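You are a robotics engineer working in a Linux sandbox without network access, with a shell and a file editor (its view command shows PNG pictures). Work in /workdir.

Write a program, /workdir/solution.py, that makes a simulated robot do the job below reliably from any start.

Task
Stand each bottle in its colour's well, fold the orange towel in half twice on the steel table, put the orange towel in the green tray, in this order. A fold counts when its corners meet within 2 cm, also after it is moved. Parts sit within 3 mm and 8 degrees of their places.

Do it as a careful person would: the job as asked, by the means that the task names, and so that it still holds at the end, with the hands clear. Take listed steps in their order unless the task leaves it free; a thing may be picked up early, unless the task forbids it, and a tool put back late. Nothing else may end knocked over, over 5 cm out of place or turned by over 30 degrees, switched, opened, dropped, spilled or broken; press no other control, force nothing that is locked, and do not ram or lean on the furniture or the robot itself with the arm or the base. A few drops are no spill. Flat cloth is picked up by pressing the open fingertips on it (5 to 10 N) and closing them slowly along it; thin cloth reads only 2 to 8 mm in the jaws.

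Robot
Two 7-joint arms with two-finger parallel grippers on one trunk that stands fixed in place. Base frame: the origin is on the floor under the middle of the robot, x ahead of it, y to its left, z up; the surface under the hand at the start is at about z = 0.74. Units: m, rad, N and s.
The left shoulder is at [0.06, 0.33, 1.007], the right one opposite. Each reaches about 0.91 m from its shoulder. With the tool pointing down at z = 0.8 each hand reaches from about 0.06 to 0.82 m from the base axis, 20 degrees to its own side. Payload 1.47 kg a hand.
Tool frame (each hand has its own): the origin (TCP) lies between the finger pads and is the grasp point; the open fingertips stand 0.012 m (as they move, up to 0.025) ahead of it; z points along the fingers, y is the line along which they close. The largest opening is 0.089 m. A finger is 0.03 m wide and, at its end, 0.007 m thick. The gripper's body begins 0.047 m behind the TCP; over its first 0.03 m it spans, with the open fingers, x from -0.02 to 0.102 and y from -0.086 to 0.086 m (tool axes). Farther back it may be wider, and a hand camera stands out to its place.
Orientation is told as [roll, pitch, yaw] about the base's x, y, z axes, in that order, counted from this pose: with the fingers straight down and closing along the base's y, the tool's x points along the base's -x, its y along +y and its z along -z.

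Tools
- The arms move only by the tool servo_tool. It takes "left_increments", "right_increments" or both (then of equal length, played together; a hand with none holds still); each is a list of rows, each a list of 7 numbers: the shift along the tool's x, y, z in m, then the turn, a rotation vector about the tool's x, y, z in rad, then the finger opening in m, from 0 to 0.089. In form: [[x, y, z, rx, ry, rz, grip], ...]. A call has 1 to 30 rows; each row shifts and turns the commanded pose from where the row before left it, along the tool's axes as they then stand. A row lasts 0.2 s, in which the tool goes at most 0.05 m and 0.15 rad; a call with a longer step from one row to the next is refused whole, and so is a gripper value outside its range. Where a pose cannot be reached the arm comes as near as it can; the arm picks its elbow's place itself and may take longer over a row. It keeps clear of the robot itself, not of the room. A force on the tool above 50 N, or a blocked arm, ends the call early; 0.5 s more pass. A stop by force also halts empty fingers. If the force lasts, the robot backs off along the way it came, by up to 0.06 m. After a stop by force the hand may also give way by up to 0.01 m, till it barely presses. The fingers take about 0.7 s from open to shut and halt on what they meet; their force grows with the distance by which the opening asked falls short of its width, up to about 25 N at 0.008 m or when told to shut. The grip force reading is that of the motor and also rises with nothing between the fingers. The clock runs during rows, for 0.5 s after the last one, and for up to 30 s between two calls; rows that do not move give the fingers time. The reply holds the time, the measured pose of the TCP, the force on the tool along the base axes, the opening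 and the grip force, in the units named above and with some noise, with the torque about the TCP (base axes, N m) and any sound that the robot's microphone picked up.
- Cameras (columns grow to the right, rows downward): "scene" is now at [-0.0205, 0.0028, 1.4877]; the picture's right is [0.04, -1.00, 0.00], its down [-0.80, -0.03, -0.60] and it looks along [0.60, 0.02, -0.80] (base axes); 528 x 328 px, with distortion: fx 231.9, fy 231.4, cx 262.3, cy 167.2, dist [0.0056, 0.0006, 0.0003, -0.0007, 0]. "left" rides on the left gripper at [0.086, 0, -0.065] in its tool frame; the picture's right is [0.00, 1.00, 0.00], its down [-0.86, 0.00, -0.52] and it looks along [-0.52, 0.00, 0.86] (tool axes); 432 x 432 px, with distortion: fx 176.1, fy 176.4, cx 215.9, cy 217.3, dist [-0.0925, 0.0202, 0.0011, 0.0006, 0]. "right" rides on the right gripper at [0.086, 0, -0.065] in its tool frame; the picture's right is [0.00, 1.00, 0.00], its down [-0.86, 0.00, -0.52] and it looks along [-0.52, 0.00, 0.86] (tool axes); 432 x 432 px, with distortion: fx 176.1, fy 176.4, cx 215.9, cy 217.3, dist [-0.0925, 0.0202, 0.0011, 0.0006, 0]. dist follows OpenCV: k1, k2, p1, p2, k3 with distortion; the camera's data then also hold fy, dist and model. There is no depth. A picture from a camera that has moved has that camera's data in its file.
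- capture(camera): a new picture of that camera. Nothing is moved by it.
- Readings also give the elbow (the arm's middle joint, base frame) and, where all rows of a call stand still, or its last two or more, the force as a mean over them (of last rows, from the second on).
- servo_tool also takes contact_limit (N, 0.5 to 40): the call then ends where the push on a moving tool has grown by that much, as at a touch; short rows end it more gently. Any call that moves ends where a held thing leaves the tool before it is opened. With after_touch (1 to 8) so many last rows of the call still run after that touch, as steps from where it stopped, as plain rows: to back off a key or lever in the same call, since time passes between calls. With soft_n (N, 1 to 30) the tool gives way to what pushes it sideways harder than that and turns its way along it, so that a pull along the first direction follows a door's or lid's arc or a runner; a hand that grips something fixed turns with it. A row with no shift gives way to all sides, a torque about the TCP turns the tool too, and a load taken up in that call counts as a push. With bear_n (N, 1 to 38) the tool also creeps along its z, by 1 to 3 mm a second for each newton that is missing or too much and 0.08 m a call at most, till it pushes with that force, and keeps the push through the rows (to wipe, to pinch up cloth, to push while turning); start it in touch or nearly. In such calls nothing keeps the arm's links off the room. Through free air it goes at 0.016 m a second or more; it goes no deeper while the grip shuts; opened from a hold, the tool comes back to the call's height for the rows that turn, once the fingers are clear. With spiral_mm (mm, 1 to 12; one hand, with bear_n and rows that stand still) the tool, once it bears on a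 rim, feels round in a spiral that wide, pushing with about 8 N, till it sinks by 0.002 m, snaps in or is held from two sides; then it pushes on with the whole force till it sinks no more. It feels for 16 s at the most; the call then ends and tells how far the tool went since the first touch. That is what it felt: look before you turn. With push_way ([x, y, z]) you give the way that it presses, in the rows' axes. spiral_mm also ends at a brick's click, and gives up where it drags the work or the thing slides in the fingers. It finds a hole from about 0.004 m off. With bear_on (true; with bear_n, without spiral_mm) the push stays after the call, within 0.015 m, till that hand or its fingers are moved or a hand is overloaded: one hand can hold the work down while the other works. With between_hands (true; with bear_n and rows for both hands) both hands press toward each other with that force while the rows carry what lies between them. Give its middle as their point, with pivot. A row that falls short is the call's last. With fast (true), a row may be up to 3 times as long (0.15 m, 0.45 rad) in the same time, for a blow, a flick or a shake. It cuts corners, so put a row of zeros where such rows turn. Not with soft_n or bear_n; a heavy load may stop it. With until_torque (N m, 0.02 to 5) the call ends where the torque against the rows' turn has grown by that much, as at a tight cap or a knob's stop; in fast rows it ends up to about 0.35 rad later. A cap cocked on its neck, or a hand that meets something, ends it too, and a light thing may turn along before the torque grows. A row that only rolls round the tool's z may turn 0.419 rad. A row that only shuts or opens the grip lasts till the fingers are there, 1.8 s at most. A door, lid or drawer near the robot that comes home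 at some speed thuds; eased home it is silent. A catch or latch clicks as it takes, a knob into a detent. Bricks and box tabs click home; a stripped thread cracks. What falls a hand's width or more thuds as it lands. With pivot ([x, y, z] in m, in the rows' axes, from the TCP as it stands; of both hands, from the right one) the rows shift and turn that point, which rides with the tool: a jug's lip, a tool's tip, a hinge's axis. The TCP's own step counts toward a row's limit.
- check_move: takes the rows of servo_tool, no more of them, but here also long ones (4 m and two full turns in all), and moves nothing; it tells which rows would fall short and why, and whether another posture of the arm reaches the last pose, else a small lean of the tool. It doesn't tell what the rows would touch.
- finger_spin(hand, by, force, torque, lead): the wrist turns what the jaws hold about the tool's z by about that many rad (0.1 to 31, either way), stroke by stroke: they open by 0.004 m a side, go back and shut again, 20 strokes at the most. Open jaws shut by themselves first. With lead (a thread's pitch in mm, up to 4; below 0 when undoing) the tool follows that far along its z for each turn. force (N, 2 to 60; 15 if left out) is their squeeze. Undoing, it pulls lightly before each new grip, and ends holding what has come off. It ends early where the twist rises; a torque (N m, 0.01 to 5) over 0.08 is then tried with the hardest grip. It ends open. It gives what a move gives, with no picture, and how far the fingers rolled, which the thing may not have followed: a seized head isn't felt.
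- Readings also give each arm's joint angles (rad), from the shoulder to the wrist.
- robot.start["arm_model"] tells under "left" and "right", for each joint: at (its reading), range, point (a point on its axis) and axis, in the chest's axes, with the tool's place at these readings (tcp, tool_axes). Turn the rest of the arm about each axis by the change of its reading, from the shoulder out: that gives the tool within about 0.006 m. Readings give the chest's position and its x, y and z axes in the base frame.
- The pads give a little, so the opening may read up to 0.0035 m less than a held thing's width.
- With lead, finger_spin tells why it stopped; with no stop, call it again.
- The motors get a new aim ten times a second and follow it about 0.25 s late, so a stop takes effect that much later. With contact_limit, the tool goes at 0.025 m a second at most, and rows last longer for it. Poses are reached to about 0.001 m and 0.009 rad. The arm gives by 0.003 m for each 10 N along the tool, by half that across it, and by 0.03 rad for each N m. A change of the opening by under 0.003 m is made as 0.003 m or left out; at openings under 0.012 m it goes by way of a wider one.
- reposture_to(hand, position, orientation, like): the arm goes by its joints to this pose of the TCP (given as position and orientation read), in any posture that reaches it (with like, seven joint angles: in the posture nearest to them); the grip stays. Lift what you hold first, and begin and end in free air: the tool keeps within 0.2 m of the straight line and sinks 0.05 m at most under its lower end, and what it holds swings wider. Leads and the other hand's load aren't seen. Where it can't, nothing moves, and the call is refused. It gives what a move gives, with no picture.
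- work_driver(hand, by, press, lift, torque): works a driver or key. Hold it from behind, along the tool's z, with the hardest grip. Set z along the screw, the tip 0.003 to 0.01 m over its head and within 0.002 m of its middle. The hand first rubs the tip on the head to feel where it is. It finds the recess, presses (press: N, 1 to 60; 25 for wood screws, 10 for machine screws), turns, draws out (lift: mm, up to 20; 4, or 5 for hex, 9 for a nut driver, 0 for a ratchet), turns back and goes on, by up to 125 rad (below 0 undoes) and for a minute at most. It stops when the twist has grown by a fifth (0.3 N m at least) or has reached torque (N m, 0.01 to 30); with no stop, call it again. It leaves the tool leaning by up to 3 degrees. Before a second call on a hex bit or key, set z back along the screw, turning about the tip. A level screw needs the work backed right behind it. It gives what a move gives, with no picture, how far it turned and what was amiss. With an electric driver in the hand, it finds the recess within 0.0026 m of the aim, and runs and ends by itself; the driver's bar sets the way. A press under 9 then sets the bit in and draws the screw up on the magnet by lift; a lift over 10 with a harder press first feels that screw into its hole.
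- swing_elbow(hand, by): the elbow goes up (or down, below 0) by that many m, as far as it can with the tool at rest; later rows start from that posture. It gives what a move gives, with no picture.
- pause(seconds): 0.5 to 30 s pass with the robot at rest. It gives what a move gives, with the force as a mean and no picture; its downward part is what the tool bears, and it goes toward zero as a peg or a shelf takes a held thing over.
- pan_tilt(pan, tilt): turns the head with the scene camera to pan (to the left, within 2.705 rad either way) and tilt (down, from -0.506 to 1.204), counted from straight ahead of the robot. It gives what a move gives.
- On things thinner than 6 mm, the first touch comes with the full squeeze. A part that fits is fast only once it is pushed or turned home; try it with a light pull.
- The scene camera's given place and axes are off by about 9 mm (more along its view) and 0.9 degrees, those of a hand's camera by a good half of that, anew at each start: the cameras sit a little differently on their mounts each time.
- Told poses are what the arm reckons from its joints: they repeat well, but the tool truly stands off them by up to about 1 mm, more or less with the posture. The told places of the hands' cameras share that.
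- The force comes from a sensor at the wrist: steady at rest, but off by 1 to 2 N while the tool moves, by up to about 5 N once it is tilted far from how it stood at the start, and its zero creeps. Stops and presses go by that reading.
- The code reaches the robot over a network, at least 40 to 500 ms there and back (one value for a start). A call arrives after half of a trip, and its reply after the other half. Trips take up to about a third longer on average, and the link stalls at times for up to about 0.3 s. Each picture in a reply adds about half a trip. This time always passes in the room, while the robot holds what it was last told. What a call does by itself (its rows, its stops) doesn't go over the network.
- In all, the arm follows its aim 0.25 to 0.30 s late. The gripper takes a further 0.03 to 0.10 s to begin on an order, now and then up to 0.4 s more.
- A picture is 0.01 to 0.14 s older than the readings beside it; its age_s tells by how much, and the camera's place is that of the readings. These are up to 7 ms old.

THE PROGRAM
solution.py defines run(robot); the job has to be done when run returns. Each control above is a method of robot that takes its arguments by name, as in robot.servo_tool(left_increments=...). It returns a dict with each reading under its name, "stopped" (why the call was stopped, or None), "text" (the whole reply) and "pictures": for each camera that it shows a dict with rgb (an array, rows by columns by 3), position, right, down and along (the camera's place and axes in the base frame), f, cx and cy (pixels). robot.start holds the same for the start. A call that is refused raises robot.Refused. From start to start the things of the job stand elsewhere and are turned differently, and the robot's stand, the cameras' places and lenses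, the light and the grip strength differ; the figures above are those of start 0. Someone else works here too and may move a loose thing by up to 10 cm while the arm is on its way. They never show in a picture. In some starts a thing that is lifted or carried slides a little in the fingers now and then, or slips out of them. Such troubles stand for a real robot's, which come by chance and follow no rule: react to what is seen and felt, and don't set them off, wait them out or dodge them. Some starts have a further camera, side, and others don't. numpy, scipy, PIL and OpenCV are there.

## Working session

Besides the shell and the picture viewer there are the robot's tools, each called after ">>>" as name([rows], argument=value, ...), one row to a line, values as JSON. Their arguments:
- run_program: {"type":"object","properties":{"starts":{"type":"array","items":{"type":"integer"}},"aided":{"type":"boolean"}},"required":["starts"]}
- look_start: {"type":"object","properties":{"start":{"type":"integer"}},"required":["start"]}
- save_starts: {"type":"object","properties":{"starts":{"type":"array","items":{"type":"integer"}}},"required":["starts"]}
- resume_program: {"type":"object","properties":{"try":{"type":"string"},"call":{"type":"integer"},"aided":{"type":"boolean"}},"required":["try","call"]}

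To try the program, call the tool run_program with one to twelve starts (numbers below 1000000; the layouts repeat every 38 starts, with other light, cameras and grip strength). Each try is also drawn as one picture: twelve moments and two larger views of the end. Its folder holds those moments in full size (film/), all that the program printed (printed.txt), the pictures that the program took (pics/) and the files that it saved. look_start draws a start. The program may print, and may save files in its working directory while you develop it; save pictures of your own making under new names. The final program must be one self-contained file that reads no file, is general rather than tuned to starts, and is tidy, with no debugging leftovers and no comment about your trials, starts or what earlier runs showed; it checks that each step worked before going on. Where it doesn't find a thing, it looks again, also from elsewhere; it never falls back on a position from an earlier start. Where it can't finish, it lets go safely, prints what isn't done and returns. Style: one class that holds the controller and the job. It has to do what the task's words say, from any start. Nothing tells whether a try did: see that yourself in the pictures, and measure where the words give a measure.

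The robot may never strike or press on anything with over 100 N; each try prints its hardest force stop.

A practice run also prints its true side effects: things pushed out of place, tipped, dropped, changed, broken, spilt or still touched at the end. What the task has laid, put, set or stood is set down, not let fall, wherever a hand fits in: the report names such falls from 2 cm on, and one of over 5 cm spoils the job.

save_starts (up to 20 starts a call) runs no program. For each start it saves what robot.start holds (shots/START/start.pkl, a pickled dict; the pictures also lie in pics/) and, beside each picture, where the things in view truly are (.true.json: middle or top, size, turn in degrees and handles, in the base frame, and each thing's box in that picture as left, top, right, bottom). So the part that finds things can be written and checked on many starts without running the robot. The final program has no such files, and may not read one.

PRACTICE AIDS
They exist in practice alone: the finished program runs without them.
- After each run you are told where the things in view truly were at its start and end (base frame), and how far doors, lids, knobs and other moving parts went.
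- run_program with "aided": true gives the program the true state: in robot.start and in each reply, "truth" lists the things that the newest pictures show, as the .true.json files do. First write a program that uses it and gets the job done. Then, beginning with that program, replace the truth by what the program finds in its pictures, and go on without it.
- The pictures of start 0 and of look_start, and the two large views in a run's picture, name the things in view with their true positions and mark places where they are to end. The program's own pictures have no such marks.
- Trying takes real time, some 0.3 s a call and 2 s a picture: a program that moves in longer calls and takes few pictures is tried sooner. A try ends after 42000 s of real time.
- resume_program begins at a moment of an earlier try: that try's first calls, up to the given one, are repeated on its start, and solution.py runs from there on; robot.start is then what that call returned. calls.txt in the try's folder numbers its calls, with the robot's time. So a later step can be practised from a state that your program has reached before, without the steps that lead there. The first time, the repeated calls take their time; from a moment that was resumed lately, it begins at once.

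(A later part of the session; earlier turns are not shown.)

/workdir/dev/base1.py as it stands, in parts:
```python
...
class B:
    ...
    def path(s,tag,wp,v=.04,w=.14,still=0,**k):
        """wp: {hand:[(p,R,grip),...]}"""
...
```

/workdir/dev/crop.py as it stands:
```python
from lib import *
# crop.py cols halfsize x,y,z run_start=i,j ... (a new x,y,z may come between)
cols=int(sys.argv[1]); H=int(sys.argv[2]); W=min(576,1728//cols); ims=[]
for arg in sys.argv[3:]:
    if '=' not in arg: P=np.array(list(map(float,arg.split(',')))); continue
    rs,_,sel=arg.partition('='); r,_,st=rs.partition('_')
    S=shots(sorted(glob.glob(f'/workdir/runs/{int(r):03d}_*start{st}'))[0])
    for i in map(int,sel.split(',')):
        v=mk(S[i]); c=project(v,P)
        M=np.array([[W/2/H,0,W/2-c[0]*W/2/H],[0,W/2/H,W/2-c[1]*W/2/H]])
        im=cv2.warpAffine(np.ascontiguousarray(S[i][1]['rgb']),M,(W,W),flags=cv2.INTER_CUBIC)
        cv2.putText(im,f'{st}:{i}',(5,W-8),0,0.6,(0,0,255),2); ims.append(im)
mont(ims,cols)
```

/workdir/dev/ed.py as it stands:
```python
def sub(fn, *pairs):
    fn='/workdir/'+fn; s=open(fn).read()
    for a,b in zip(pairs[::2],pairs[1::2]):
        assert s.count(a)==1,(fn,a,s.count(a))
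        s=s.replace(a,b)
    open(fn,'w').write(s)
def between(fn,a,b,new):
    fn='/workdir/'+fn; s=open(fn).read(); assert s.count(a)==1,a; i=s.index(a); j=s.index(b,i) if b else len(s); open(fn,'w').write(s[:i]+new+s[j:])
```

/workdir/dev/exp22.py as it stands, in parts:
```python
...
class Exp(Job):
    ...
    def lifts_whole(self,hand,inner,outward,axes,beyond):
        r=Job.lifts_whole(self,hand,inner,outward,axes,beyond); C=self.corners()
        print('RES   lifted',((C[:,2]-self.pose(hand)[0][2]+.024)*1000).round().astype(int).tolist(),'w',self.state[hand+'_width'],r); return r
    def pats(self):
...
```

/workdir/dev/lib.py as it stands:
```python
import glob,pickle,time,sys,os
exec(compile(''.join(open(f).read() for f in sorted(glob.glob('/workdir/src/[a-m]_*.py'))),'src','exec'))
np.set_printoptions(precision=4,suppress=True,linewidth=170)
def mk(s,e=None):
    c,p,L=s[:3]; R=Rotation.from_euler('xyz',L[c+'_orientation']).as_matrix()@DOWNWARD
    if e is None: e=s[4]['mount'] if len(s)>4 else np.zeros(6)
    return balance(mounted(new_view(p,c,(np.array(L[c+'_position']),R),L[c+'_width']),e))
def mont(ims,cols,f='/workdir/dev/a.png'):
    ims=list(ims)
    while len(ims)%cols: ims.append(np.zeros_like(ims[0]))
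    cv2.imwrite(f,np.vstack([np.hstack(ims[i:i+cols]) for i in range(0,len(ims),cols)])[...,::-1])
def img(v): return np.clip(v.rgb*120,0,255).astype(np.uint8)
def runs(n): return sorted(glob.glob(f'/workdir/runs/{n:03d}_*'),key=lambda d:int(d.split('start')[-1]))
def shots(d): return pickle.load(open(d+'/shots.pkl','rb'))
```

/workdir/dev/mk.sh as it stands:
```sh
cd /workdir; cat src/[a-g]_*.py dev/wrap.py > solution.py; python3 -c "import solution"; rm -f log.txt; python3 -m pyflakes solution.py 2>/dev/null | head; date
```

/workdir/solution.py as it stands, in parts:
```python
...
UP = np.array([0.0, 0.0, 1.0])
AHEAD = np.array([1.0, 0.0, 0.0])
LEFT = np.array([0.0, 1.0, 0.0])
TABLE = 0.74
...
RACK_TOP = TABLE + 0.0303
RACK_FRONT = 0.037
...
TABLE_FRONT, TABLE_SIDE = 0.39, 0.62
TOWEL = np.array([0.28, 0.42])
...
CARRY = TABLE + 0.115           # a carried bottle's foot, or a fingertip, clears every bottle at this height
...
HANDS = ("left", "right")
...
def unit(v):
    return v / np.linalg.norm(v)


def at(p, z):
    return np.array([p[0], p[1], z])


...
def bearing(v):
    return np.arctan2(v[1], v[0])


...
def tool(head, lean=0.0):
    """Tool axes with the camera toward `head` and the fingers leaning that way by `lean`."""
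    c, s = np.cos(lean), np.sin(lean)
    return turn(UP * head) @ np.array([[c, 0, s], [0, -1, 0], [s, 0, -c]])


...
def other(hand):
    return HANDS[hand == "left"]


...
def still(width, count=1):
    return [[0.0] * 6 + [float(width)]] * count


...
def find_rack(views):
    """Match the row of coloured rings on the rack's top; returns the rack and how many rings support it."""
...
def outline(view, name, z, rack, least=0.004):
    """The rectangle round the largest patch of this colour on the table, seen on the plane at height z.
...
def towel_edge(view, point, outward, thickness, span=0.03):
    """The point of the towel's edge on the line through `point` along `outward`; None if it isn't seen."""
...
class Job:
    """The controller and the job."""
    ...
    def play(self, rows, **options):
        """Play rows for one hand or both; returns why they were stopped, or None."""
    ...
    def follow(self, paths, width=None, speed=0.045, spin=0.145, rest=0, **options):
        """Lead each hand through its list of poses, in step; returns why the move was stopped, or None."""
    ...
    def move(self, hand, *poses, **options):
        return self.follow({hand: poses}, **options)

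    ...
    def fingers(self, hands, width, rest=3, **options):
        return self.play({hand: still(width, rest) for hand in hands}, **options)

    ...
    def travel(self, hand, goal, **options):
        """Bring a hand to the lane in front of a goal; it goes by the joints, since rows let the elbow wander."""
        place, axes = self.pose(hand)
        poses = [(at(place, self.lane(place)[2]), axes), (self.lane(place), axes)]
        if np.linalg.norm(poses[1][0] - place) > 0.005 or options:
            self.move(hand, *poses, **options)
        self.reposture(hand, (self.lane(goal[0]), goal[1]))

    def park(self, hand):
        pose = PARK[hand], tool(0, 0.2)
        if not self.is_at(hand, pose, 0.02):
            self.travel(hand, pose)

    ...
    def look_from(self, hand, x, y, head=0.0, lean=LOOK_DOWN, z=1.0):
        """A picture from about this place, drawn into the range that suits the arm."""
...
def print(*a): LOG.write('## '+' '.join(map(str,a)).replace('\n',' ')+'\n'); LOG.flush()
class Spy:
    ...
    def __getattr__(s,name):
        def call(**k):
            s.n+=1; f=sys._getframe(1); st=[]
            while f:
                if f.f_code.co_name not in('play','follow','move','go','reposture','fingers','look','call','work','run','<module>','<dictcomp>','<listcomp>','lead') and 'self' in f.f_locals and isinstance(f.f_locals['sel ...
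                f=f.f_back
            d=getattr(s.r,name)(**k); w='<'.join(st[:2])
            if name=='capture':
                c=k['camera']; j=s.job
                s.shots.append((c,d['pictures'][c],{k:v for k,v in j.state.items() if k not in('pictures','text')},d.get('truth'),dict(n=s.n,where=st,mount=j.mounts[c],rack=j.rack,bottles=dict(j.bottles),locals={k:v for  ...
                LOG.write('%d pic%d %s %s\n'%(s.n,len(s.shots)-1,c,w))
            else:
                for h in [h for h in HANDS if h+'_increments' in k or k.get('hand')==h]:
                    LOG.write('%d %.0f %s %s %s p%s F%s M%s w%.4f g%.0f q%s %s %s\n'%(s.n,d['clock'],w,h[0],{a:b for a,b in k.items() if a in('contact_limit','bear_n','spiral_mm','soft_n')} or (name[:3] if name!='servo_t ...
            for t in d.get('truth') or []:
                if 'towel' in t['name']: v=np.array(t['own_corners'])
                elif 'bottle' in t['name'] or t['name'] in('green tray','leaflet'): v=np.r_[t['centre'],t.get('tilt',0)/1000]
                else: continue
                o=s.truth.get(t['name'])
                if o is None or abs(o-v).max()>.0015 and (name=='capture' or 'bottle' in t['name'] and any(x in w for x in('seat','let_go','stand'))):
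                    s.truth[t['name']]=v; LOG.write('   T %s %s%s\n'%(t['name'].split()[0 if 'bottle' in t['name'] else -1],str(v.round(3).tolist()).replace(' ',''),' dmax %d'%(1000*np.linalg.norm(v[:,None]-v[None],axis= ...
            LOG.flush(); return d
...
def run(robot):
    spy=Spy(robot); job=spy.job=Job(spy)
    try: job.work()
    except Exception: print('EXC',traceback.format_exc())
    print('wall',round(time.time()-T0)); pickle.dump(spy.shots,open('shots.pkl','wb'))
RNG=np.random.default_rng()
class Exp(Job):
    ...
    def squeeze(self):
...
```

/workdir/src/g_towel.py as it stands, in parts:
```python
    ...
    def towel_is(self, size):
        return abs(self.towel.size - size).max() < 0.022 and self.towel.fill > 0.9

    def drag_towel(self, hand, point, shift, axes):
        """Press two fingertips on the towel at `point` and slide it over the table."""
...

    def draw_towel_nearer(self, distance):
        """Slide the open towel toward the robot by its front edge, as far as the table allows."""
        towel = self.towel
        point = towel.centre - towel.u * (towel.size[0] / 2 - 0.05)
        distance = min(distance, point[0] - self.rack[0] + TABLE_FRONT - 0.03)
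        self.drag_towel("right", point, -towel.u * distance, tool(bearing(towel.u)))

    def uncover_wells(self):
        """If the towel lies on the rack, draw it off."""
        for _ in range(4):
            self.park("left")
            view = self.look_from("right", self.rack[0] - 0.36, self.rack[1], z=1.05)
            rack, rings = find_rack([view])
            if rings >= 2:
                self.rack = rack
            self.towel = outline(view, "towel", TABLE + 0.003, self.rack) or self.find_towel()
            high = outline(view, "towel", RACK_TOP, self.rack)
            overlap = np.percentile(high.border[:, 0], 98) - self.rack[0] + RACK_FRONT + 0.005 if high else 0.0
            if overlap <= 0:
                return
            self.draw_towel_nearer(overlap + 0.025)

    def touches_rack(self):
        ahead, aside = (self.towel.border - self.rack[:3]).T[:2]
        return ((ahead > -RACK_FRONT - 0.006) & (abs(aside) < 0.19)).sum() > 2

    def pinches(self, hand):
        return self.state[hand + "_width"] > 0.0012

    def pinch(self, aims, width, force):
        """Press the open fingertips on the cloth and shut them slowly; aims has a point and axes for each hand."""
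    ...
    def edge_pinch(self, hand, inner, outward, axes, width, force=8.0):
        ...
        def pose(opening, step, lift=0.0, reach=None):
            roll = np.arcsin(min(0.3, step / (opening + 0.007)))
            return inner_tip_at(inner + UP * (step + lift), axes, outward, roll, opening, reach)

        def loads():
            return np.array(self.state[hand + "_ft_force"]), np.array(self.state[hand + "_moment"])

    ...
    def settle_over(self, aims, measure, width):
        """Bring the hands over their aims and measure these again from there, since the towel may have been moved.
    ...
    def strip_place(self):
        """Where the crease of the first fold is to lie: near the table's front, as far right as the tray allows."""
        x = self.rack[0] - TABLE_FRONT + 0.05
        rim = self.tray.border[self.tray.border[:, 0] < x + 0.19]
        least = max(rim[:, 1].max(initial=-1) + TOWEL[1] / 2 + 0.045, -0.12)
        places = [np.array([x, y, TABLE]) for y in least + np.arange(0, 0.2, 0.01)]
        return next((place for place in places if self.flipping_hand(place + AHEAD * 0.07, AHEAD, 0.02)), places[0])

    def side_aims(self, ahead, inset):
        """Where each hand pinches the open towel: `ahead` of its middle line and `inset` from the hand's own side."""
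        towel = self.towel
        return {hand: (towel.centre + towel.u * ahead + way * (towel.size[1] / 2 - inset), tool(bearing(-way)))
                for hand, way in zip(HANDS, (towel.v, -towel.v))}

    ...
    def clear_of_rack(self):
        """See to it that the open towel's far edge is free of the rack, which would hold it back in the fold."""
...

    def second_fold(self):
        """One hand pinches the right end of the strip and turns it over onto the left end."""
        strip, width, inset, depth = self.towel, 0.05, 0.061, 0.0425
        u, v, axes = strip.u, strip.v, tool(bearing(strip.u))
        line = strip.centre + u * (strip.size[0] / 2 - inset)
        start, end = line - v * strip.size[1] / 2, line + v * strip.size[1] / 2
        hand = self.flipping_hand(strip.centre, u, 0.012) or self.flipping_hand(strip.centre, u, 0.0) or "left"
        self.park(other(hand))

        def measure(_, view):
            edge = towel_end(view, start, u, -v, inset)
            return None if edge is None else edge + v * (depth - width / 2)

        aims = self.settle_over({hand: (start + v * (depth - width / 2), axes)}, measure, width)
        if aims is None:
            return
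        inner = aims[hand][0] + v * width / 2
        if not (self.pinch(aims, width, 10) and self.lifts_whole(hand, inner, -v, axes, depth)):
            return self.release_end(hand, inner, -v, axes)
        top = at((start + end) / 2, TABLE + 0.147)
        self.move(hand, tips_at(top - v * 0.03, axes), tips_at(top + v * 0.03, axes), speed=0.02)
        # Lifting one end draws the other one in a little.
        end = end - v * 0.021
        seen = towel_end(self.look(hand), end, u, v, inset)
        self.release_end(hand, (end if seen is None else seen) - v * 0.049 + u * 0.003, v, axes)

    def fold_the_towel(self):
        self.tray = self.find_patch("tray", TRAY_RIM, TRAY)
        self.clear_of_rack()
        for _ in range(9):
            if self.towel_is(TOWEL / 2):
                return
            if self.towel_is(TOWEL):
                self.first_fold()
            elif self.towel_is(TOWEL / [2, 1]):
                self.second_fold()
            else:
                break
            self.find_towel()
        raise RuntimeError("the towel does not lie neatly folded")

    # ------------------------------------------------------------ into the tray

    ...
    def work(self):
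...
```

```bash
cd /workdir; python3 - <<'E'
import sys; sys.path.insert(0,'dev')
from ed import *
between('src/g_towel.py','    def draw_towel_nearer','    def pinches','''    def uncover_wells(self):
        """If the towel lies on the rack, press on it near its front edge and draw it off."""
        for _ in range(4):
            self.park("left")
            view = self.look_from("right", self.rack[0] - 0.36, self.rack[1], z=1.05)
            rack, rings = find_rack([view])
            if rings >= 2:
                self.rack = rack
            self.towel = outline(view, "towel", TABLE + 0.003, self.rack) or self.find_towel()
            high = outline(view, "towel", RACK_TOP, self.rack)
            overlap = np.percentile(high.border[:, 0], 98) - self.rack[0] + RACK_FRONT + 0.005 if high else 0.0
            if overlap <= 0:
                return
            towel = self.towel
            point = towel.centre - towel.u * (towel.size[0] / 2 - 0.05)
            pull = min(overlap + 0.025, point[0] - self.rack[0] + TABLE_FRONT - 0.03)
            self.drag_towel("right", point, -towel.u * pull, tool(bearing(towel.u)))

''')
between('src/g_towel.py','    def side_aims','    def second_fold','''    def shift(self, hands, *shifts, **options):
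        """Move these hands through places that are these shifts away from where they are."""
        poses = {hand: self.pose(hand) for hand in hands}
        return self.follow({hand: [(place + each, axes) for each in shifts] for hand, (place, axes) in poses.items()},
                           **options)

    def force(self, hand):
        return np.array(self.state[hand + "_ft_force"], float)

    def unpinch(self, hands):
        """Let the cloth go at the table and raise the hands."""
        self.follow({hand: [(at(self.pose(hand)[0], TABLE + 0.034), self.pose(hand)[1])] for hand in hands}, speed=0.02)
        self.fingers(hands, 0.047)
        self.shift(hands, UP * 0.14)

    def hang_and_lay(self, length, span, place):
        """Both hands lift the towel until this length of it hangs, and lay it toward the robot, ending at `place`."""
        hang, low = TABLE + 0.007 + length, TABLE + 0.034
        run = hang - low + 0.02

        def lead(*stations, **options):
            self.follow({hand: [(at(place + AHEAD * ahead + LEFT * side * span / 2, z), tool(-side * np.pi / 2))
                                for ahead, z in stations] for hand, side in zip(HANDS, (1, -1))}, **options)

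        self.shift(HANDS, UP * (hang + 0.02 - self.pose("left")[0][2]), speed=0.025)
        lead((run + 0.015, hang + 0.02), speed=0.025, rest=2)
        lead((run + 0.015, hang + 0.003), (run - 0.04, hang - 0.02), (0, low), speed=0.02)
        self.fingers(HANDS, 0.025)
        lead((-0.015, low + 0.01), (-0.015, CARRY + 0.05), speed=0.04)

    def tug_free(self, hand, snag):
        """Pinch the towel close before the place where it is caught, and draw it up and away until it gives."""
        aim = snag - AHEAD * 0.05, tool(0)
        self.park(other(hand))
        self.travel(hand, aim)
        for _ in range(3):
            self.move(hand, (at(aim[0], CARRY + 0.01), aim[1]), width=0.047, rest=3)
            idle, pull, hardest = self.force(hand), 0.0, 0.0
            self.pinch({hand: aim}, 0.047, 8)
            # Shutting the fingers anew on the pleat brings their full squeeze.
            self.play({hand: still(0.004) + still(0.0, 3)})
            for _ in range(25):
                stopped = self.shift([hand], unit(self.rise_by * UP - AHEAD) * (0.004 if pull < 30 else 0.002), rest=2)
                pull = np.linalg.norm(self.force(hand) - idle)
                hardest = max(hardest, pull)
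                if stopped or pull > 45 or pull < hardest - 10:
                    break
            free = pull < 3 and self.pinches(hand) and not stopped
            if not free:
                self.move(hand, (at(aim[0], TABLE + 0.034), aim[1]), speed=0.01)
            self.unpinch([hand])
            if free:
                return
        raise RuntimeError("the towel is caught on the rack")

    def spread_towel(self):
        """Both hands lift the rumpled towel by its front corners and lay it out flat."""
        towel, inset = self.towel, 0.035
        corners = [at(towel.border[np.argmax(towel.border @ (way - towel.u))], TABLE) for way in (towel.v, -towel.v)]
        v = unit(corners[0] - corners[1])
        aims = {hand: (corner + np.cross(v, UP) * 0.04 - way * inset, tool(bearing(-way)))
                for hand, corner, way in zip(HANDS, corners, (v, -v))}
        self.park("right")
        for hand, aim in aims.items():
            self.travel(hand, aim)
        if not self.pinch(aims, 0.047, 7):
            return self.unpinch(HANDS)
        self.hang_and_lay(TOWEL[0] - 0.025, TOWEL[1] - 2 * inset - 0.005, self.strip_place() + AHEAD * 0.02)

    def first_fold(self):
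        """Both hands lift the towel by its middle line, so that it hangs doubled, and lay it down toward the robot."""
        towel, width, half = self.towel, 0.047, TOWEL[0] / 2
        u, outward = towel.u, {"left": towel.v, "right": -towel.v}

        def measure(hand, view):
            side = towel.centre + outward[hand] * towel.size[1] / 2
            edge = towel_edge(view, side, outward[hand], 0.002)
            ends = [towel_edge(view, side - outward[hand] * 0.03 + s * u * half, s * u, 0.002) for s in (-1, 1)]
            if edge is None or any(end is None for end in ends):
                return None
            return edge - outward[hand] * 0.02 + u * (((ends[0] + ends[1]) / 2 - edge) @ u)

        self.park("right")
        aims = {hand: (towel.centre + way * (towel.size[1] / 2 - 0.02), tool(bearing(-way))) for hand, way in outward.items()}
        aims = self.settle_over(aims, measure, width)
        if aims is None:
            return
        idle = {hand: self.force(hand) for hand in HANDS}
        if not self.pinch(aims, width, 7):
            return self.unpinch(HANDS)
        span = np.linalg.norm(self.pose("left")[0] - self.pose("right")[0])
        self.shift(HANDS, UP * 0.08, speed=0.025, rest=3)
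        hand = max(HANDS, key=lambda hand: self.force(hand)[0] - idle[hand][0])
        pull, place = self.force(hand) - idle[hand], self.pose(hand)[0]
        if pull[0] > 2:
            # The far edge is caught on the rack's front, at the place toward which the cloth pulls.
            self.unpinch(HANDS)
            self.tug_free(hand, at(place + pull / pull[0] * (self.rack[0] - RACK_FRONT - place[0]), TABLE))
        elif all(map(self.pinches, HANDS)):
            self.hang_and_lay(half, span, self.strip_place())
        else:
            self.unpinch(HANDS)

''')
between('src/g_towel.py','        self.clear_of_rack()','        raise RuntimeError("the towel does not lie neatly','''        for _ in range(9):
            self.find_towel()
            if self.towel_is(TOWEL / 2):
                return
            if self.towel_is(TOWEL):
                self.first_fold()
            elif self.towel_is(TOWEL / [2, 1]):
                self.second_fold()
            elif self.towel.size.prod() > 0.6 * TOWEL.prod():
                self.spread_towel()
            else:
                break
''')
sub('src/g_towel.py','return np.array(self.state[hand + "_ft_force"]), np.array(self.state[hand + "_moment"])','return self.force(hand), np.array(self.state[hand + "_moment"])')
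E
cat > dev/exp27.py <<'E'
RNG=np.random.default_rng()
class Exp(Job):
    rise_by=float(RNG.choice([.4,1.]))
    def rack_the_bottles(self): print('RES rise',self.rise_by)
    def calibrate_cameras(self): pass
    def put_towel_in_tray(self): pass
    def second_fold(self): raise RuntimeError('enough')
    def G(self,hands): return [(self.state[h+'_width'],self.state[h+'_gripper_force']) for h in hands]
    def find_towel(self):
        r=Job.find_towel(self); C=np.array([t for t in self.robot.shots[-1][3] if 'towel' in t['name']][0]['own_corners'])-at(self.rack,TABLE)
        print('RES towel pic',len(self.robot.shots)-1,self.towel.size,round(self.towel.fill,3),(C*1000).round().astype(int).tolist()); return r
    def tug_free(self,hand,snag): print('RES snag',hand,snag-self.rack[:3]); Job.tug_free(self,hand,snag)
    F=[]
    def shift(self,hands,*a,**k):
        r=Job.shift(self,hands,*a,**k)
        if k.get('rest')==3: print('RES lift',[self.state[h+'_ft_force'] for h in hands],self.G(hands))
        if k.get('rest')==2: self.F.append(int(np.linalg.norm(self.force(hands[0]))) if not r else r[25:60])
        return r
    def unpinch(self,hands):
        print('RES unpinch',self.F,self.G(hands)); self.F=[]; Job.unpinch(self,hands)
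def run(robot):
    spy=Spy(robot); job=spy.job=Exp(spy)
    try: job.work()
    except Exception: print('EXC',traceback.format_exc())
    print('wall',round(time.time()-T0)); pickle.dump(spy.shots,open('shots.pkl','wb'))
E
sh dev/mk.sh; cat dev/exp27.py >> solution.py; python3 -c "import solution"; rm -f log.txt; grep -n "def hang_and_lay" -A3 solution.py | head -3
```

```text
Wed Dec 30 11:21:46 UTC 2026
1269:    def hang_and_lay(self, length, span, place):
1270-        """Both hands lift the towel until this length of it hangs, and lay it toward the robot, ending at `place`."""
1271-        hang, low = TABLE + 0.007 + length, TABLE + 0.034
```

>>> run_program(starts=[24,62,100,138,27,65,103,141], aided=true)

```text
start 24: the program ran to its end; ended at 241 s after 128 calls; force stops 0; side effects: none; picture: runs/027_start24/film.png
truly, at the start (base frame, m): red care bottle middle [0.743, 0.35, 0.784], turned 139.0 degrees; yellow care bottle middle [0.469, 0.305, 0.779], turned -21.0 degrees; blue care bottle middle [0.479, 0.417, 0.774], turned 2.0 degrees; green care bottle middle [0.562, 0.404, 0.787], turned -63.0 degrees; white care bottle middle [0.586, 0.26, 0.777], turned 17.0 degrees; purple care bottle middle [0.429, 0.36, 0.782], turned 44.0 degrees; pink care bottle middle [0.605, 0.487, 0.772], turned 114.0 degrees; orange towel middle [0.556, 0.016, 0.741], its own corners [[0.398, -0.191, 0.741], [0.677, -0.205, 0.741], [0.707, 0.213, 0.741], [0.429, 0.23, 0.741]], 100% lying open; steel table top [0.74, 0.0, 0.74], turned -90.0 degrees; tray top [0.612, -0.422, 0.744], turned -90.0 degrees; green tray middle [0.612, -0.422, 0.755], turned -90.0 degrees
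truly, at the end (base frame, m): red care bottle middle [0.743, 0.35, 0.784], turned 139.0 degrees; yellow care bottle middle [0.469, 0.305, 0.779], turned -21.0 degrees; blue care bottle middle [0.479, 0.417, 0.774], turned 2.0 degrees; green care bottle middle [0.562, 0.404, 0.787], turned -63.0 degrees; white care bottle middle [0.586, 0.26, 0.777], turned 17.0 degrees; purple care bottle middle [0.429, 0.36, 0.782], turned 44.0 degrees; pink care bottle middle [0.605, 0.487, 0.772], turned 114.0 degrees; orange towel middle [0.58, 0.06, 0.746], its own corners [[0.468, -0.157, 0.741], [0.702, -0.096, 0.741], [0.709, 0.203, 0.754], [0.501, 0.262, 0.741]], 70% lying open; steel table top [0.74, 0.0, 0.74], turned -90.0 degrees; tray top [0.612, -0.422, 0.744], turned -90.0 degrees; green tray middle [0.612, -0.422, 0.755], turned -90.0 degrees

start 62: the program ran to its end; ended at 236 s after 154 calls; force stops 0; side effects: none; picture: runs/027_start62/film.png
truly, at the start (base frame, m): red care bottle middle [0.743, 0.35, 0.784], turned 139.0 degrees; yellow care bottle middle [0.469, 0.305, 0.779], turned -21.0 degrees; blue care bottle middle [0.479, 0.417, 0.774], turned 2.0 degrees; green care bottle middle [0.562, 0.404, 0.787], turned -63.0 degrees; white care bottle middle [0.586, 0.26, 0.777], turned 17.0 degrees; purple care bottle middle [0.429, 0.36, 0.782], turned 44.0 degrees; pink care bottle middle [0.605, 0.487, 0.772], turned 114.0 degrees; orange towel middle [0.556, 0.016, 0.741], its own corners [[0.398, -0.191, 0.741], [0.677, -0.205, 0.741], [0.707, 0.213, 0.741], [0.429, 0.23, 0.741]], 100% lying open; steel table top [0.74, 0.0, 0.74], turned -90.0 degrees; tray top [0.612, -0.422, 0.744], turned -90.0 degrees
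truly, at the end (base frame, m): red care bottle middle [0.743, 0.35, 0.784], turned 139.0 degrees; yellow care bottle middle [0.469, 0.305, 0.779], turned -21.0 degrees; blue care bottle middle [0.479, 0.417, 0.774], turned 2.0 degrees; green care bottle middle [0.562, 0.404, 0.787], turned -63.0 degrees; white care bottle middle [0.586, 0.26, 0.777], turned 17.0 degrees; purple care bottle middle [0.429, 0.36, 0.782], turned 44.0 degrees; pink care bottle middle [0.605, 0.487, 0.772], turned 114.0 degrees; orange towel middle [0.591, 0.044, 0.745], its own corners [[0.492, -0.176, 0.741], [0.698, -0.149, 0.741], [0.69, 0.182, 0.741], [0.496, 0.245, 0.741]], 71% lying open; steel table top [0.74, 0.0, 0.74], turned -90.0 degrees; tray top [0.612, -0.422, 0.744], turned -90.0 degrees; green tray middle [0.612, -0.422, 0.755], turned -90.0 degrees

start 100: the program ran to its end; ended at 200 s after 107 calls; force stops 0; side effects: none; picture: runs/027_start100/film.png
truly, at the start (base frame, m): red care bottle middle [0.743, 0.35, 0.784], turned 139.0 degrees; yellow care bottle middle [0.469, 0.305, 0.779], turned -21.0 degrees; blue care bottle middle [0.479, 0.417, 0.774], turned 2.0 degrees; green care bottle middle [0.562, 0.404, 0.787], turned -63.0 degrees; white care bottle middle [0.586, 0.26, 0.777], turned 17.0 degrees; purple care bottle middle [0.429, 0.36, 0.782], turned 44.0 degrees; pink care bottle middle [0.605, 0.487, 0.772], turned 114.0 degrees; orange towel middle [0.556, 0.016, 0.741], its own corners [[0.398, -0.191, 0.741], [0.677, -0.205, 0.741], [0.707, 0.213, 0.741], [0.429, 0.23, 0.741]], 100% lying open; steel table top [0.74, 0.0, 0.74], turned -90.0 degrees; tray top [0.612, -0.422, 0.744], turned -90.0 degrees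; green tray middle [0.612, -0.422, 0.755], turned -90.0 degrees
truly, at the end (base frame, m): red care bottle middle [0.743, 0.35, 0.784], turned 139.0 degrees; yellow care bottle middle [0.469, 0.305, 0.779], turned -21.0 degrees; blue care bottle middle [0.479, 0.417, 0.774], turned 2.0 degrees; green care bottle middle [0.562, 0.404, 0.787], turned -63.0 degrees; white care bottle middle [0.586, 0.26, 0.777], turned 17.0 degrees; purple care bottle middle [0.429, 0.36, 0.782], turned 44.0 degrees; pink care bottle middle [0.605, 0.487, 0.772], turned 114.0 degrees; orange towel middle [0.475, -0.02, 0.746], its own corners [[0.425, -0.246, 0.743], [0.588, -0.208, 0.741], [0.535, 0.2, 0.747], [0.531, 0.148, 0.741]], 59% lying open; steel table top [0.74, 0.0, 0.74], turned -90.0 degrees; tray top [0.612, -0.422, 0.744], turned -90.0 degrees; green tray middle [0.612, -0.422, 0.755], turned -90.0 degrees

start 138: the program ran to its end; ended at 109 s after 51 calls; force stops 0; side effects: none; picture: runs/027_start138/film.png
truly, at the start (base frame, m): red care bottle middle [0.743, 0.35, 0.784], turned 139.0 degrees; yellow care bottle middle [0.469, 0.305, 0.779], turned -21.0 degrees; blue care bottle middle [0.479, 0.417, 0.774], turned 2.0 degrees; green care bottle middle [0.562, 0.404, 0.787], turned -63.0 degrees; white care bottle middle [0.586, 0.26, 0.777], turned 17.0 degrees; purple care bottle middle [0.429, 0.36, 0.782], turned 44.0 degrees; pink care bottle middle [0.605, 0.487, 0.772], turned 114.0 degrees; orange towel middle [0.556, 0.016, 0.741], its own corners [[0.398, -0.191, 0.741], [0.677, -0.205, 0.741], [0.707, 0.213, 0.741], [0.429, 0.23, 0.741]], 100% lying open; steel table top [0.74, 0.0, 0.74], turned -90.0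 degrees; tray top [0.612, -0.422, 0.744], turned -90.0 degrees
truly, at the end (base frame, m): red care bottle middle [0.743, 0.35, 0.784], turned 139.0 degrees; yellow care bottle middle [0.469, 0.305, 0.779], turned -21.0 degrees; blue care bottle middle [0.479, 0.417, 0.774], turned 2.0 degrees; green care bottle middle [0.562, 0.404, 0.787], turned -63.0 degrees; white care bottle middle [0.586, 0.26, 0.777], turned 17.0 degrees; purple care bottle middle [0.429, 0.36, 0.782], turned 44.0 degrees; pink care bottle middle [0.605, 0.487, 0.772], turned 114.0 degrees; orange towel middle [0.59, -0.023, 0.744], its own corners [[0.418, -0.176, 0.741], [0.618, -0.163, 0.741], [0.676, 0.195, 0.741], [0.575, -0.049, 0.741]], 45% lying open; steel table top [0.74, 0.0, 0.74], turned -90.0 degrees; tray top [0.612, -0.422, 0.744], turned -90.0 degrees; green tray middle [0.612, -0.422, 0.755], turned -90.0 degrees

start 27: the program ran to its end; ended at 240 s after 130 calls; force stops 0; side effects: none; picture: runs/027_start27/film.png
truly, at the start (base frame, m): red care bottle middle [0.703, 0.218, 0.784], turned -55.0 degrees; yellow care bottle middle [0.451, 0.405, 0.779], turned 15.0 degrees; blue care bottle middle [0.438, 0.275, 0.774], turned 81.0 degrees; green care bottle middle [0.491, 0.297, 0.787], turned -90.0 degrees; white care bottle middle [0.513, 0.364, 0.777], turned 171.0 degrees; purple care bottle middle [0.583, 0.441, 0.782], turned 49.0 degrees; pink care bottle middle [0.452, 0.211, 0.772], turned 20.0 degrees; orange towel middle [0.556, -0.052, 0.741], its own corners [[0.398, -0.258, 0.741], [0.678, -0.273, 0.741], [0.702, 0.14, 0.75], [0.429, 0.163, 0.741]], 100% lying open; steel table top [0.74, -0.05, 0.74], turned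 -90.0 degrees; tray top [0.629, -0.445, 0.744], turned -113.0 degrees; green tray middle [0.629, -0.445, 0.755], turned -113.0 degrees
truly, at the end (base frame, m): red care bottle middle [0.703, 0.218, 0.784], turned -55.0 degrees; yellow care bottle middle [0.451, 0.405, 0.779], turned 15.0 degrees; blue care bottle middle [0.438, 0.275, 0.774], turned 81.0 degrees; green care bottle middle [0.491, 0.297, 0.787], turned -90.0 degrees; white care bottle middle [0.513, 0.364, 0.777], turned 171.0 degrees; purple care bottle middle [0.583, 0.441, 0.782], turned 49.0 degrees; pink care bottle middle [0.452, 0.211, 0.772], turned 20.0 degrees; orange towel middle [0.487, -0.019, 0.746], its own corners [[0.488, -0.231, 0.745], [0.586, -0.227, 0.741], [0.569, 0.19, 0.743], [0.486, 0.178, 0.741]], 62% lying open; steel table top [0.74, -0.05, 0.74], turned -90.0 degrees; tray top [0.629, -0.445, 0.744], turned -113.0 degrees; green tray middle [0.629, -0.445, 0.755], turned -113.0 degrees

start 65: the program ran to its end; ended at 108 s after 51 calls; force stops 0; side effects: none; picture: runs/027_start65/film.png
truly, at the start (base frame, m): red care bottle middle [0.702, 0.218, 0.784], turned -55.0 degrees; yellow care bottle middle [0.451, 0.406, 0.779], turned 15.0 degrees; blue care bottle middle [0.438, 0.275, 0.774], turned 81.0 degrees; green care bottle middle [0.491, 0.297, 0.787], turned -90.0 degrees; white care bottle middle [0.513, 0.365, 0.777], turned 171.0 degrees; purple care bottle middle [0.583, 0.441, 0.782], turned 49.0 degrees; pink care bottle middle [0.452, 0.211, 0.772], turned 20.0 degrees; orange towel middle [0.556, -0.051, 0.741], its own corners [[0.398, -0.258, 0.741], [0.678, -0.273, 0.741], [0.702, 0.14, 0.75], [0.429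, 0.163, 0.741]], 100% lying open; steel table top [0.74, -0.05, 0.74], turned -90.0 degrees; tray top [0.63, -0.445, 0.744], turned -113.0 degrees
truly, at the end (base frame, m): red care bottle middle [0.702, 0.218, 0.784], turned -55.0 degrees; yellow care bottle middle [0.451, 0.406, 0.779], turned 15.0 degrees; blue care bottle middle [0.438, 0.275, 0.774], turned 81.0 degrees; green care bottle middle [0.491, 0.297, 0.787], turned -90.0 degrees; white care bottle middle [0.513, 0.365, 0.777], turned 171.0 degrees; purple care bottle middle [0.583, 0.441, 0.782], turned 49.0 degrees; pink care bottle middle [0.452, 0.211, 0.772], turned 20.0 degrees; orange towel middle [0.573, -0.08, 0.745], its own corners [[0.493, -0.256, 0.744], [0.535, -0.222, 0.743], [0.673, 0.131, 0.746], [0.497, -0.059, 0.741]], 47% lying open; steel table top [0.74, -0.05, 0.74], turned -90.0 degrees; tray top [0.63, -0.445, 0.744], turned -113.0 degrees; green tray middle [0.63, -0.445, 0.755], turned -113.0 degrees

start 103: the program ran to its end; ended at 199 s after 92 calls; force stops 0; side effects: none; picture: runs/027_start103/film.png
truly, at the start (base frame, m): red care bottle middle [0.703, 0.218, 0.784], turned -55.0 degrees; yellow care bottle middle [0.451, 0.405, 0.779], turned 15.0 degrees; blue care bottle middle [0.438, 0.275, 0.774], turned 81.0 degrees; green care bottle middle [0.491, 0.297, 0.787], turned -90.0 degrees; white care bottle middle [0.513, 0.364, 0.777], turned 171.0 degrees; purple care bottle middle [0.583, 0.441, 0.782], turned 49.0 degrees; pink care bottle middle [0.452, 0.211, 0.772], turned 20.0 degrees; orange towel middle [0.556, -0.052, 0.741], its own corners [[0.398, -0.258, 0.741], [0.678, -0.273, 0.741], [0.702, 0.14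, 0.75], [0.429, 0.163, 0.741]], 100% lying open; steel table top [0.74, -0.05, 0.74], turned -90.0 degrees; tray top [0.629, -0.445, 0.744], turned -113.0 degrees; green tray middle [0.629, -0.445, 0.755], turned -113.0 degrees
truly, at the end (base frame, m): red care bottle middle [0.703, 0.218, 0.784], turned -55.0 degrees; yellow care bottle middle [0.451, 0.405, 0.779], turned 15.0 degrees; blue care bottle middle [0.438, 0.275, 0.774], turned 81.0 degrees; green care bottle middle [0.491, 0.297, 0.787], turned -90.0 degrees; white care bottle middle [0.513, 0.364, 0.777], turned 171.0 degrees; purple care bottle middle [0.583, 0.441, 0.782], turned 49.0 degrees; pink care bottle middle [0.452, 0.211, 0.772], turned 20.0 degrees; orange towel middle [0.488, -0.025, 0.746], its own corners [[0.415, -0.26, 0.741], [0.632, -0.175, 0.741], [0.535, 0.189, 0.741], [0.54, 0.142, 0.741]], 58% lying open; steel table top [0.74, -0.05, 0.74], turned -90.0 degrees; tray top [0.629, -0.445, 0.744], turned -113.0 degrees; green tray middle [0.629, -0.445, 0.755], turned -113.0 degrees

start 141: the program ran to its end; ended at 222 s after 107 calls; force stops 0; side effects: none; picture: runs/027_start141/film.png
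truly, at the start (base frame, m): red care bottle middle [0.703, 0.218, 0.784], turned -55.0 degrees; yellow care bottle middle [0.451, 0.405, 0.779], turned 15.0 degrees; blue care bottle middle [0.438, 0.275, 0.774], turned 81.0 degrees; green care bottle middle [0.491, 0.297, 0.787], turned -90.0 degrees; white care bottle middle [0.513, 0.364, 0.777], turned 171.0 degrees; purple care bottle middle [0.583, 0.441, 0.782], turned 49.0 degrees; pink care bottle middle [0.452, 0.211, 0.772], turned 20.0 degrees; orange towel middle [0.556, -0.052, 0.741], its own corners [[0.398, -0.258, 0.741], [0.678, -0.273, 0.741], [0.702, 0.14, 0.75], [0.429, 0.163, 0.741]], 100% lying open; steel table top [0.74, -0.05, 0.74], turned -90.0 degrees; tray top [0.629, -0.445, 0.744], turned -113.0 degrees
truly, at the end (base frame, m): red care bottle middle [0.703, 0.218, 0.784], turned -55.0 degrees; yellow care bottle middle [0.451, 0.405, 0.779], turned 15.0 degrees; blue care bottle middle [0.438, 0.275, 0.774], turned 81.0 degrees; green care bottle middle [0.491, 0.297, 0.787], turned -90.0 degrees; white care bottle middle [0.513, 0.364, 0.777], turned 171.0 degrees; purple care bottle middle [0.583, 0.441, 0.782], turned 49.0 degrees; pink care bottle middle [0.452, 0.211, 0.772], turned 20.0 degrees; orange towel middle [0.453, -0.043, 0.743], its own corners [[0.526, -0.252, 0.745], [0.5, -0.256, 0.741], [0.516, 0.161, 0.742], [0.5, 0.16, 0.741]], 52% lying open; steel table top [0.74, -0.05, 0.74], turned -90.0 degrees; tray top [0.629, -0.445, 0.744], turned -113.0 degrees; green tray middle [0.629, -0.445, 0.755], turned -113.0 degrees
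```

```bash
cd /workdir; for s in 24 62 100 138 27 65 103 141; do echo "== $s"; grep -E "RES|EXC|Stopped" runs/027_start$s/log.txt | sed 's/## RES//; s/, /,/g' | cut -c1-200; done
```

```text
== 24
 rise 1.0
 towel pic 4 [0.2778 0.4178] 0.994 [[-346,-191,1],[-67,-205,1],[-37,213,1],[-315,230,1]]
 lift [[17.3,-5.0,-8.5],[0.5,1.7,-0.5]] [(0.0039,28.2),(0.0027,3.3)]
 unpinch [] [(0.0039,28.2),(0.0027,3.3)]
 snag left [-0.037   0.1603 -0.0303]
 unpinch [8,9,12,14,13,13,14,13,13,14,14,12,10,11,11,12,12,'nd): the held thing left the tool; '] [(0.0,0.0)]
 unpinch [4,2,0,0,0,0,0,0,0,0,3,4,7,9,11,12,14,19,23,20,25,30,33,35,37] [(0.002,28.4)]
 unpinch [5,3,4,6,8,10,12,15,19,22,26,29,32,33,33,34,35,34,34,34,34,34,34,34,34] [(0.0039,28.2)]
## Stopped,since the towel is caught on the rack. Not done: folding the towel; putting the towel in the tray.
== 62
 rise 0.4
 towel pic 4 [0.2794 0.4214] 0.996 [[-342,-199,1],[-63,-213,1],[-33,205,1],[-311,222,1]]
 lift [[0.5,0.0,-0.2],[0.0,0.3,-0.4]] [(0.0,18.3),(0.0026,25.2)]
 unpinch [] [(0.0,18.3),(0.0026,25.2)]
 towel pic 7 [0.2647 0.4116] 0.997 [[-327,-208,1],[-71,-211,1],[-41,203,4],[-297,211,1]]
 lift [[23.5,-1.2,-11.9],[0.0,0.7,-0.1]] [(0.0038,25.2),(0.0029,25.0)]
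 unpinch [] [(0.0038,25.2),(0.0029,25.0)]
 snag left [-0.037   0.1791 -0.0303]
 unpinch [5,7,11,16,22,26,27,28,29,31,32,33,33,34,33,34,35,36,35,34,33,33,34,36,39] [(0.0026,24.6)]
 unpinch [4,4,3,8,13,19,26,29,30,31,33,34,34,34,36,37,37,35,35,35,36,35,35,37,37] [(0.0029,25.1)]
 unpinch [5,3,4,7,14,21,25,30,31,32,32,33,34,36,37,35,36,35,35,35,35,35,37,37,38] [(0.0026,25.5)]
## Stopped,since the towel is caught on the rack. Not done: folding the towel; putting the towel in the tray.
== 100
 rise 1.0
 towel pic 4 [0.2789 0.4174] 0.994 [[-350,-191,1],[-71,-205,1],[-41,213,1],[-319,230,1]]
 lift [[25.9,-3.3,-13.1],[0.5,1.1,-0.3]] [(0.0036,27.9),(0.0023,28.0)]
 unpinch [] [(0.0036,27.9),(0.0023,28.0)]
 snag left [-0.037   0.1848 -0.0303]
 unpinch [4,7,8,10,15,20,24,28,33,35,36,37,37,37,37,37,40,40,42,36,38,38,38,38,38] [(0.002,27.8)]
 unpinch [3,2,1,3,5,8,11,15,21,26,0] [(0.0029,27.8)]
 towel pic 7 [0.2045 0.3978] 0.967 [[-282,-169,1],[-58,-151,1],[-100,235,3],[-252,245,1]]
 towel pic 8 [0.1645 0.4091] 0.952 [[-323,-246,3],[-160,-208,1],[-213,200,7],[-217,148,1]]
## Stopped,since the towel does not lie neatly folded. Not done: folding the towel; putting the towel in the tray.
== 138
 rise 1.0
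 towel pic 4 [0.2825 0.4241] 0.994 [[-352,-185,1],[-73,-199,1],[-43,219,1],[-321,236,1]]
 lift [[0.0,-0.2,0.1],[0.1,0.3,-0.5]] [(0.0,16.2),(0.0029,6.8)]
 unpinch [] [(0.0,16.2),(0.0029,6.8)]
 towel pic 7 [0.2431 0.4122] 0.975 [[-295,-217,1],[-83,-194,1],[-44,218,1],[-303,203,1]]
 towel pic 8 [0.1572 0.3883] 0.83 [[-332,-170,1],[-132,-157,1],[-74,201,1],[-175,-43,1]]
## Stopped,since the towel does not lie neatly folded. Not done: folding the towel; putting the towel in the tray.
== 27
 rise 0.4
 towel pic 4 [0.284  0.4219] 0.998 [[-348,-216,1],[-68,-231,1],[-44,182,10],[-317,205,1]]
 lift [[8.2,-4.0,-4.8],[0.4,1.7,-0.2]] [(0.0023,27.8),(0.0026,5.2)]
 unpinch [] [(0.0023,27.8),(0.0026,5.2)]
 snag left [-0.037   0.1193 -0.0303]
 unpinch [7,5,6,10,14,19,25,30,32,34,36,37,37,38,39,38,41,44,39,38,37,38,38,38,37] [(0.002,27.8)]
 unpinch [6,4,3,2,5,8,13,15,17,19,23,27,33,36,34,35,0] [(0.0026,27.7)]
 towel pic 7 [0.2023 0.4079] 0.926 [[-288,-186,1],[-44,-133,1],[-98,156,6],[-256,234,1]]
 towel pic 8 [0.231 0.391] 0.969 [[-323,-206,9],[-162,-182,1],[-117,216,4],[-290,202,2]]
 towel pic 9 [0.1683 0.4168] 0.989 [[-258,-189,5],[-160,-185,1],[-177,232,3],[-260,220,1]]
## Stopped,since the towel does not lie neatly folded. Not done: folding the towel; putting the towel in the tray.
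== 65
 rise 0.4
 towel pic 4 [0.2786 0.4133] 0.998 [[-344,-216,1],[-64,-231,1],[-40,182,10],[-313,205,1]]
 lift [[0.1,0.2,0.1],[0.1,0.6,-0.2]] [(0.0,21.5),(0.0029,4.1)]
 unpinch [] [(0.0,21.5),(0.0029,4.1)]
 towel pic 7 [0.2304 0.3989] 0.966 [[-246,-258,1],[-69,-224,1],[-40,178,1],[-296,162,1]]
 towel pic 8 [0.1487 0.3943] 0.861 [[-249,-214,4],[-207,-180,3],[-69,173,6],[-245,-17,1]]
## Stopped,since the towel does not lie neatly folded. Not done: folding the towel; putting the towel in the tray.
== 103
 rise 1.0
 towel pic 4 [0.2796 0.4152] 0.997 [[-350,-218,1],[-70,-233,1],[-46,180,10],[-319,203,1]]
 lift [[11.6,-5.1,-6.2],[0.5,2.2,-0.2]] [(0.0023,27.6),(0.0027,3.5)]
 unpinch [] [(0.0023,27.6),(0.0027,3.5)]
 snag left [-0.037   0.1106 -0.0303]
 unpinch [4,3,4,8,11,15,20,23,27,31,33,35,36,37,0] [(0.002,28.1)]
 towel pic 7 [0.2161 0.406 ] 0.96 [[-296,-213,1],[-59,-197,1],[-66,169,1],[-260,208,1]]
 unpinch [] [(0.0012,27.9),(0.0047,3.2)]
 towel pic 8 [0.2183 0.4087] 0.961 [[-300,-211,1],[-70,-203,1],[-75,196,1],[-260,206,1]]
 towel pic 9 [0.1507 0.4047] 1.04 [[-333,-220,1],[-116,-135,1],[-213,229,1],[-208,182,1]]
## Stopped,since enough. Not done: folding the towel; putting the towel in the tray.
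== 141
 rise 0.4
 towel pic 4 [0.2782 0.4127] 0.999 [[-340,-206,1],[-60,-221,1],[-36,192,10],[-309,215,1]]
 lift [[7.7,-4.1,-4.8],[1.1,1.7,-0.5]] [(0.0036,8.9),(0.0026,5.9)]
 unpinch [] [(0.0036,8.9),(0.0026,5.9)]
 snag left [-0.037   0.1263 -0.0303]
 unpinch [6,4,5,8,11,16,20,24,28,33,35,33,35,36,37,38,38,37,39,39,39,39,41,0] [(0.0026,27.6)]
 towel pic 7 [0.2001 0.3996] 0.917 [[-273,-192,1],[-36,-139,1],[-93,186,2],[-255,229,1]]
 towel pic 8 [0.2673 0.4076] 0.982 [[-376,-185,1],[-115,-185,1],[-116,234,3],[-387,212,1]]
 lift [[0.0,0.2,-0.4],[0.2,-0.1,-0.1]] [(0.0026,7.1),(0.0026,8.0)]
 towel pic 11 [0.1392 0.4119] 0.979 [[-212,-200,5],[-238,-204,1],[-222,213,2],[-238,212,1]]
## Stopped,since enough. Not done: folding the towel; putting the towel in the tray.
```

```bash
cd /workdir/dev; python3 crop.py 4 125 0.53,0.0,0.745 27_100=7,8 27_138=7,8 0.53,-0.05,0.745 27_27=7,8 27_141=7,8 27_103=7,9 27_65=7 27_141=11
```

```text
(no output)
```

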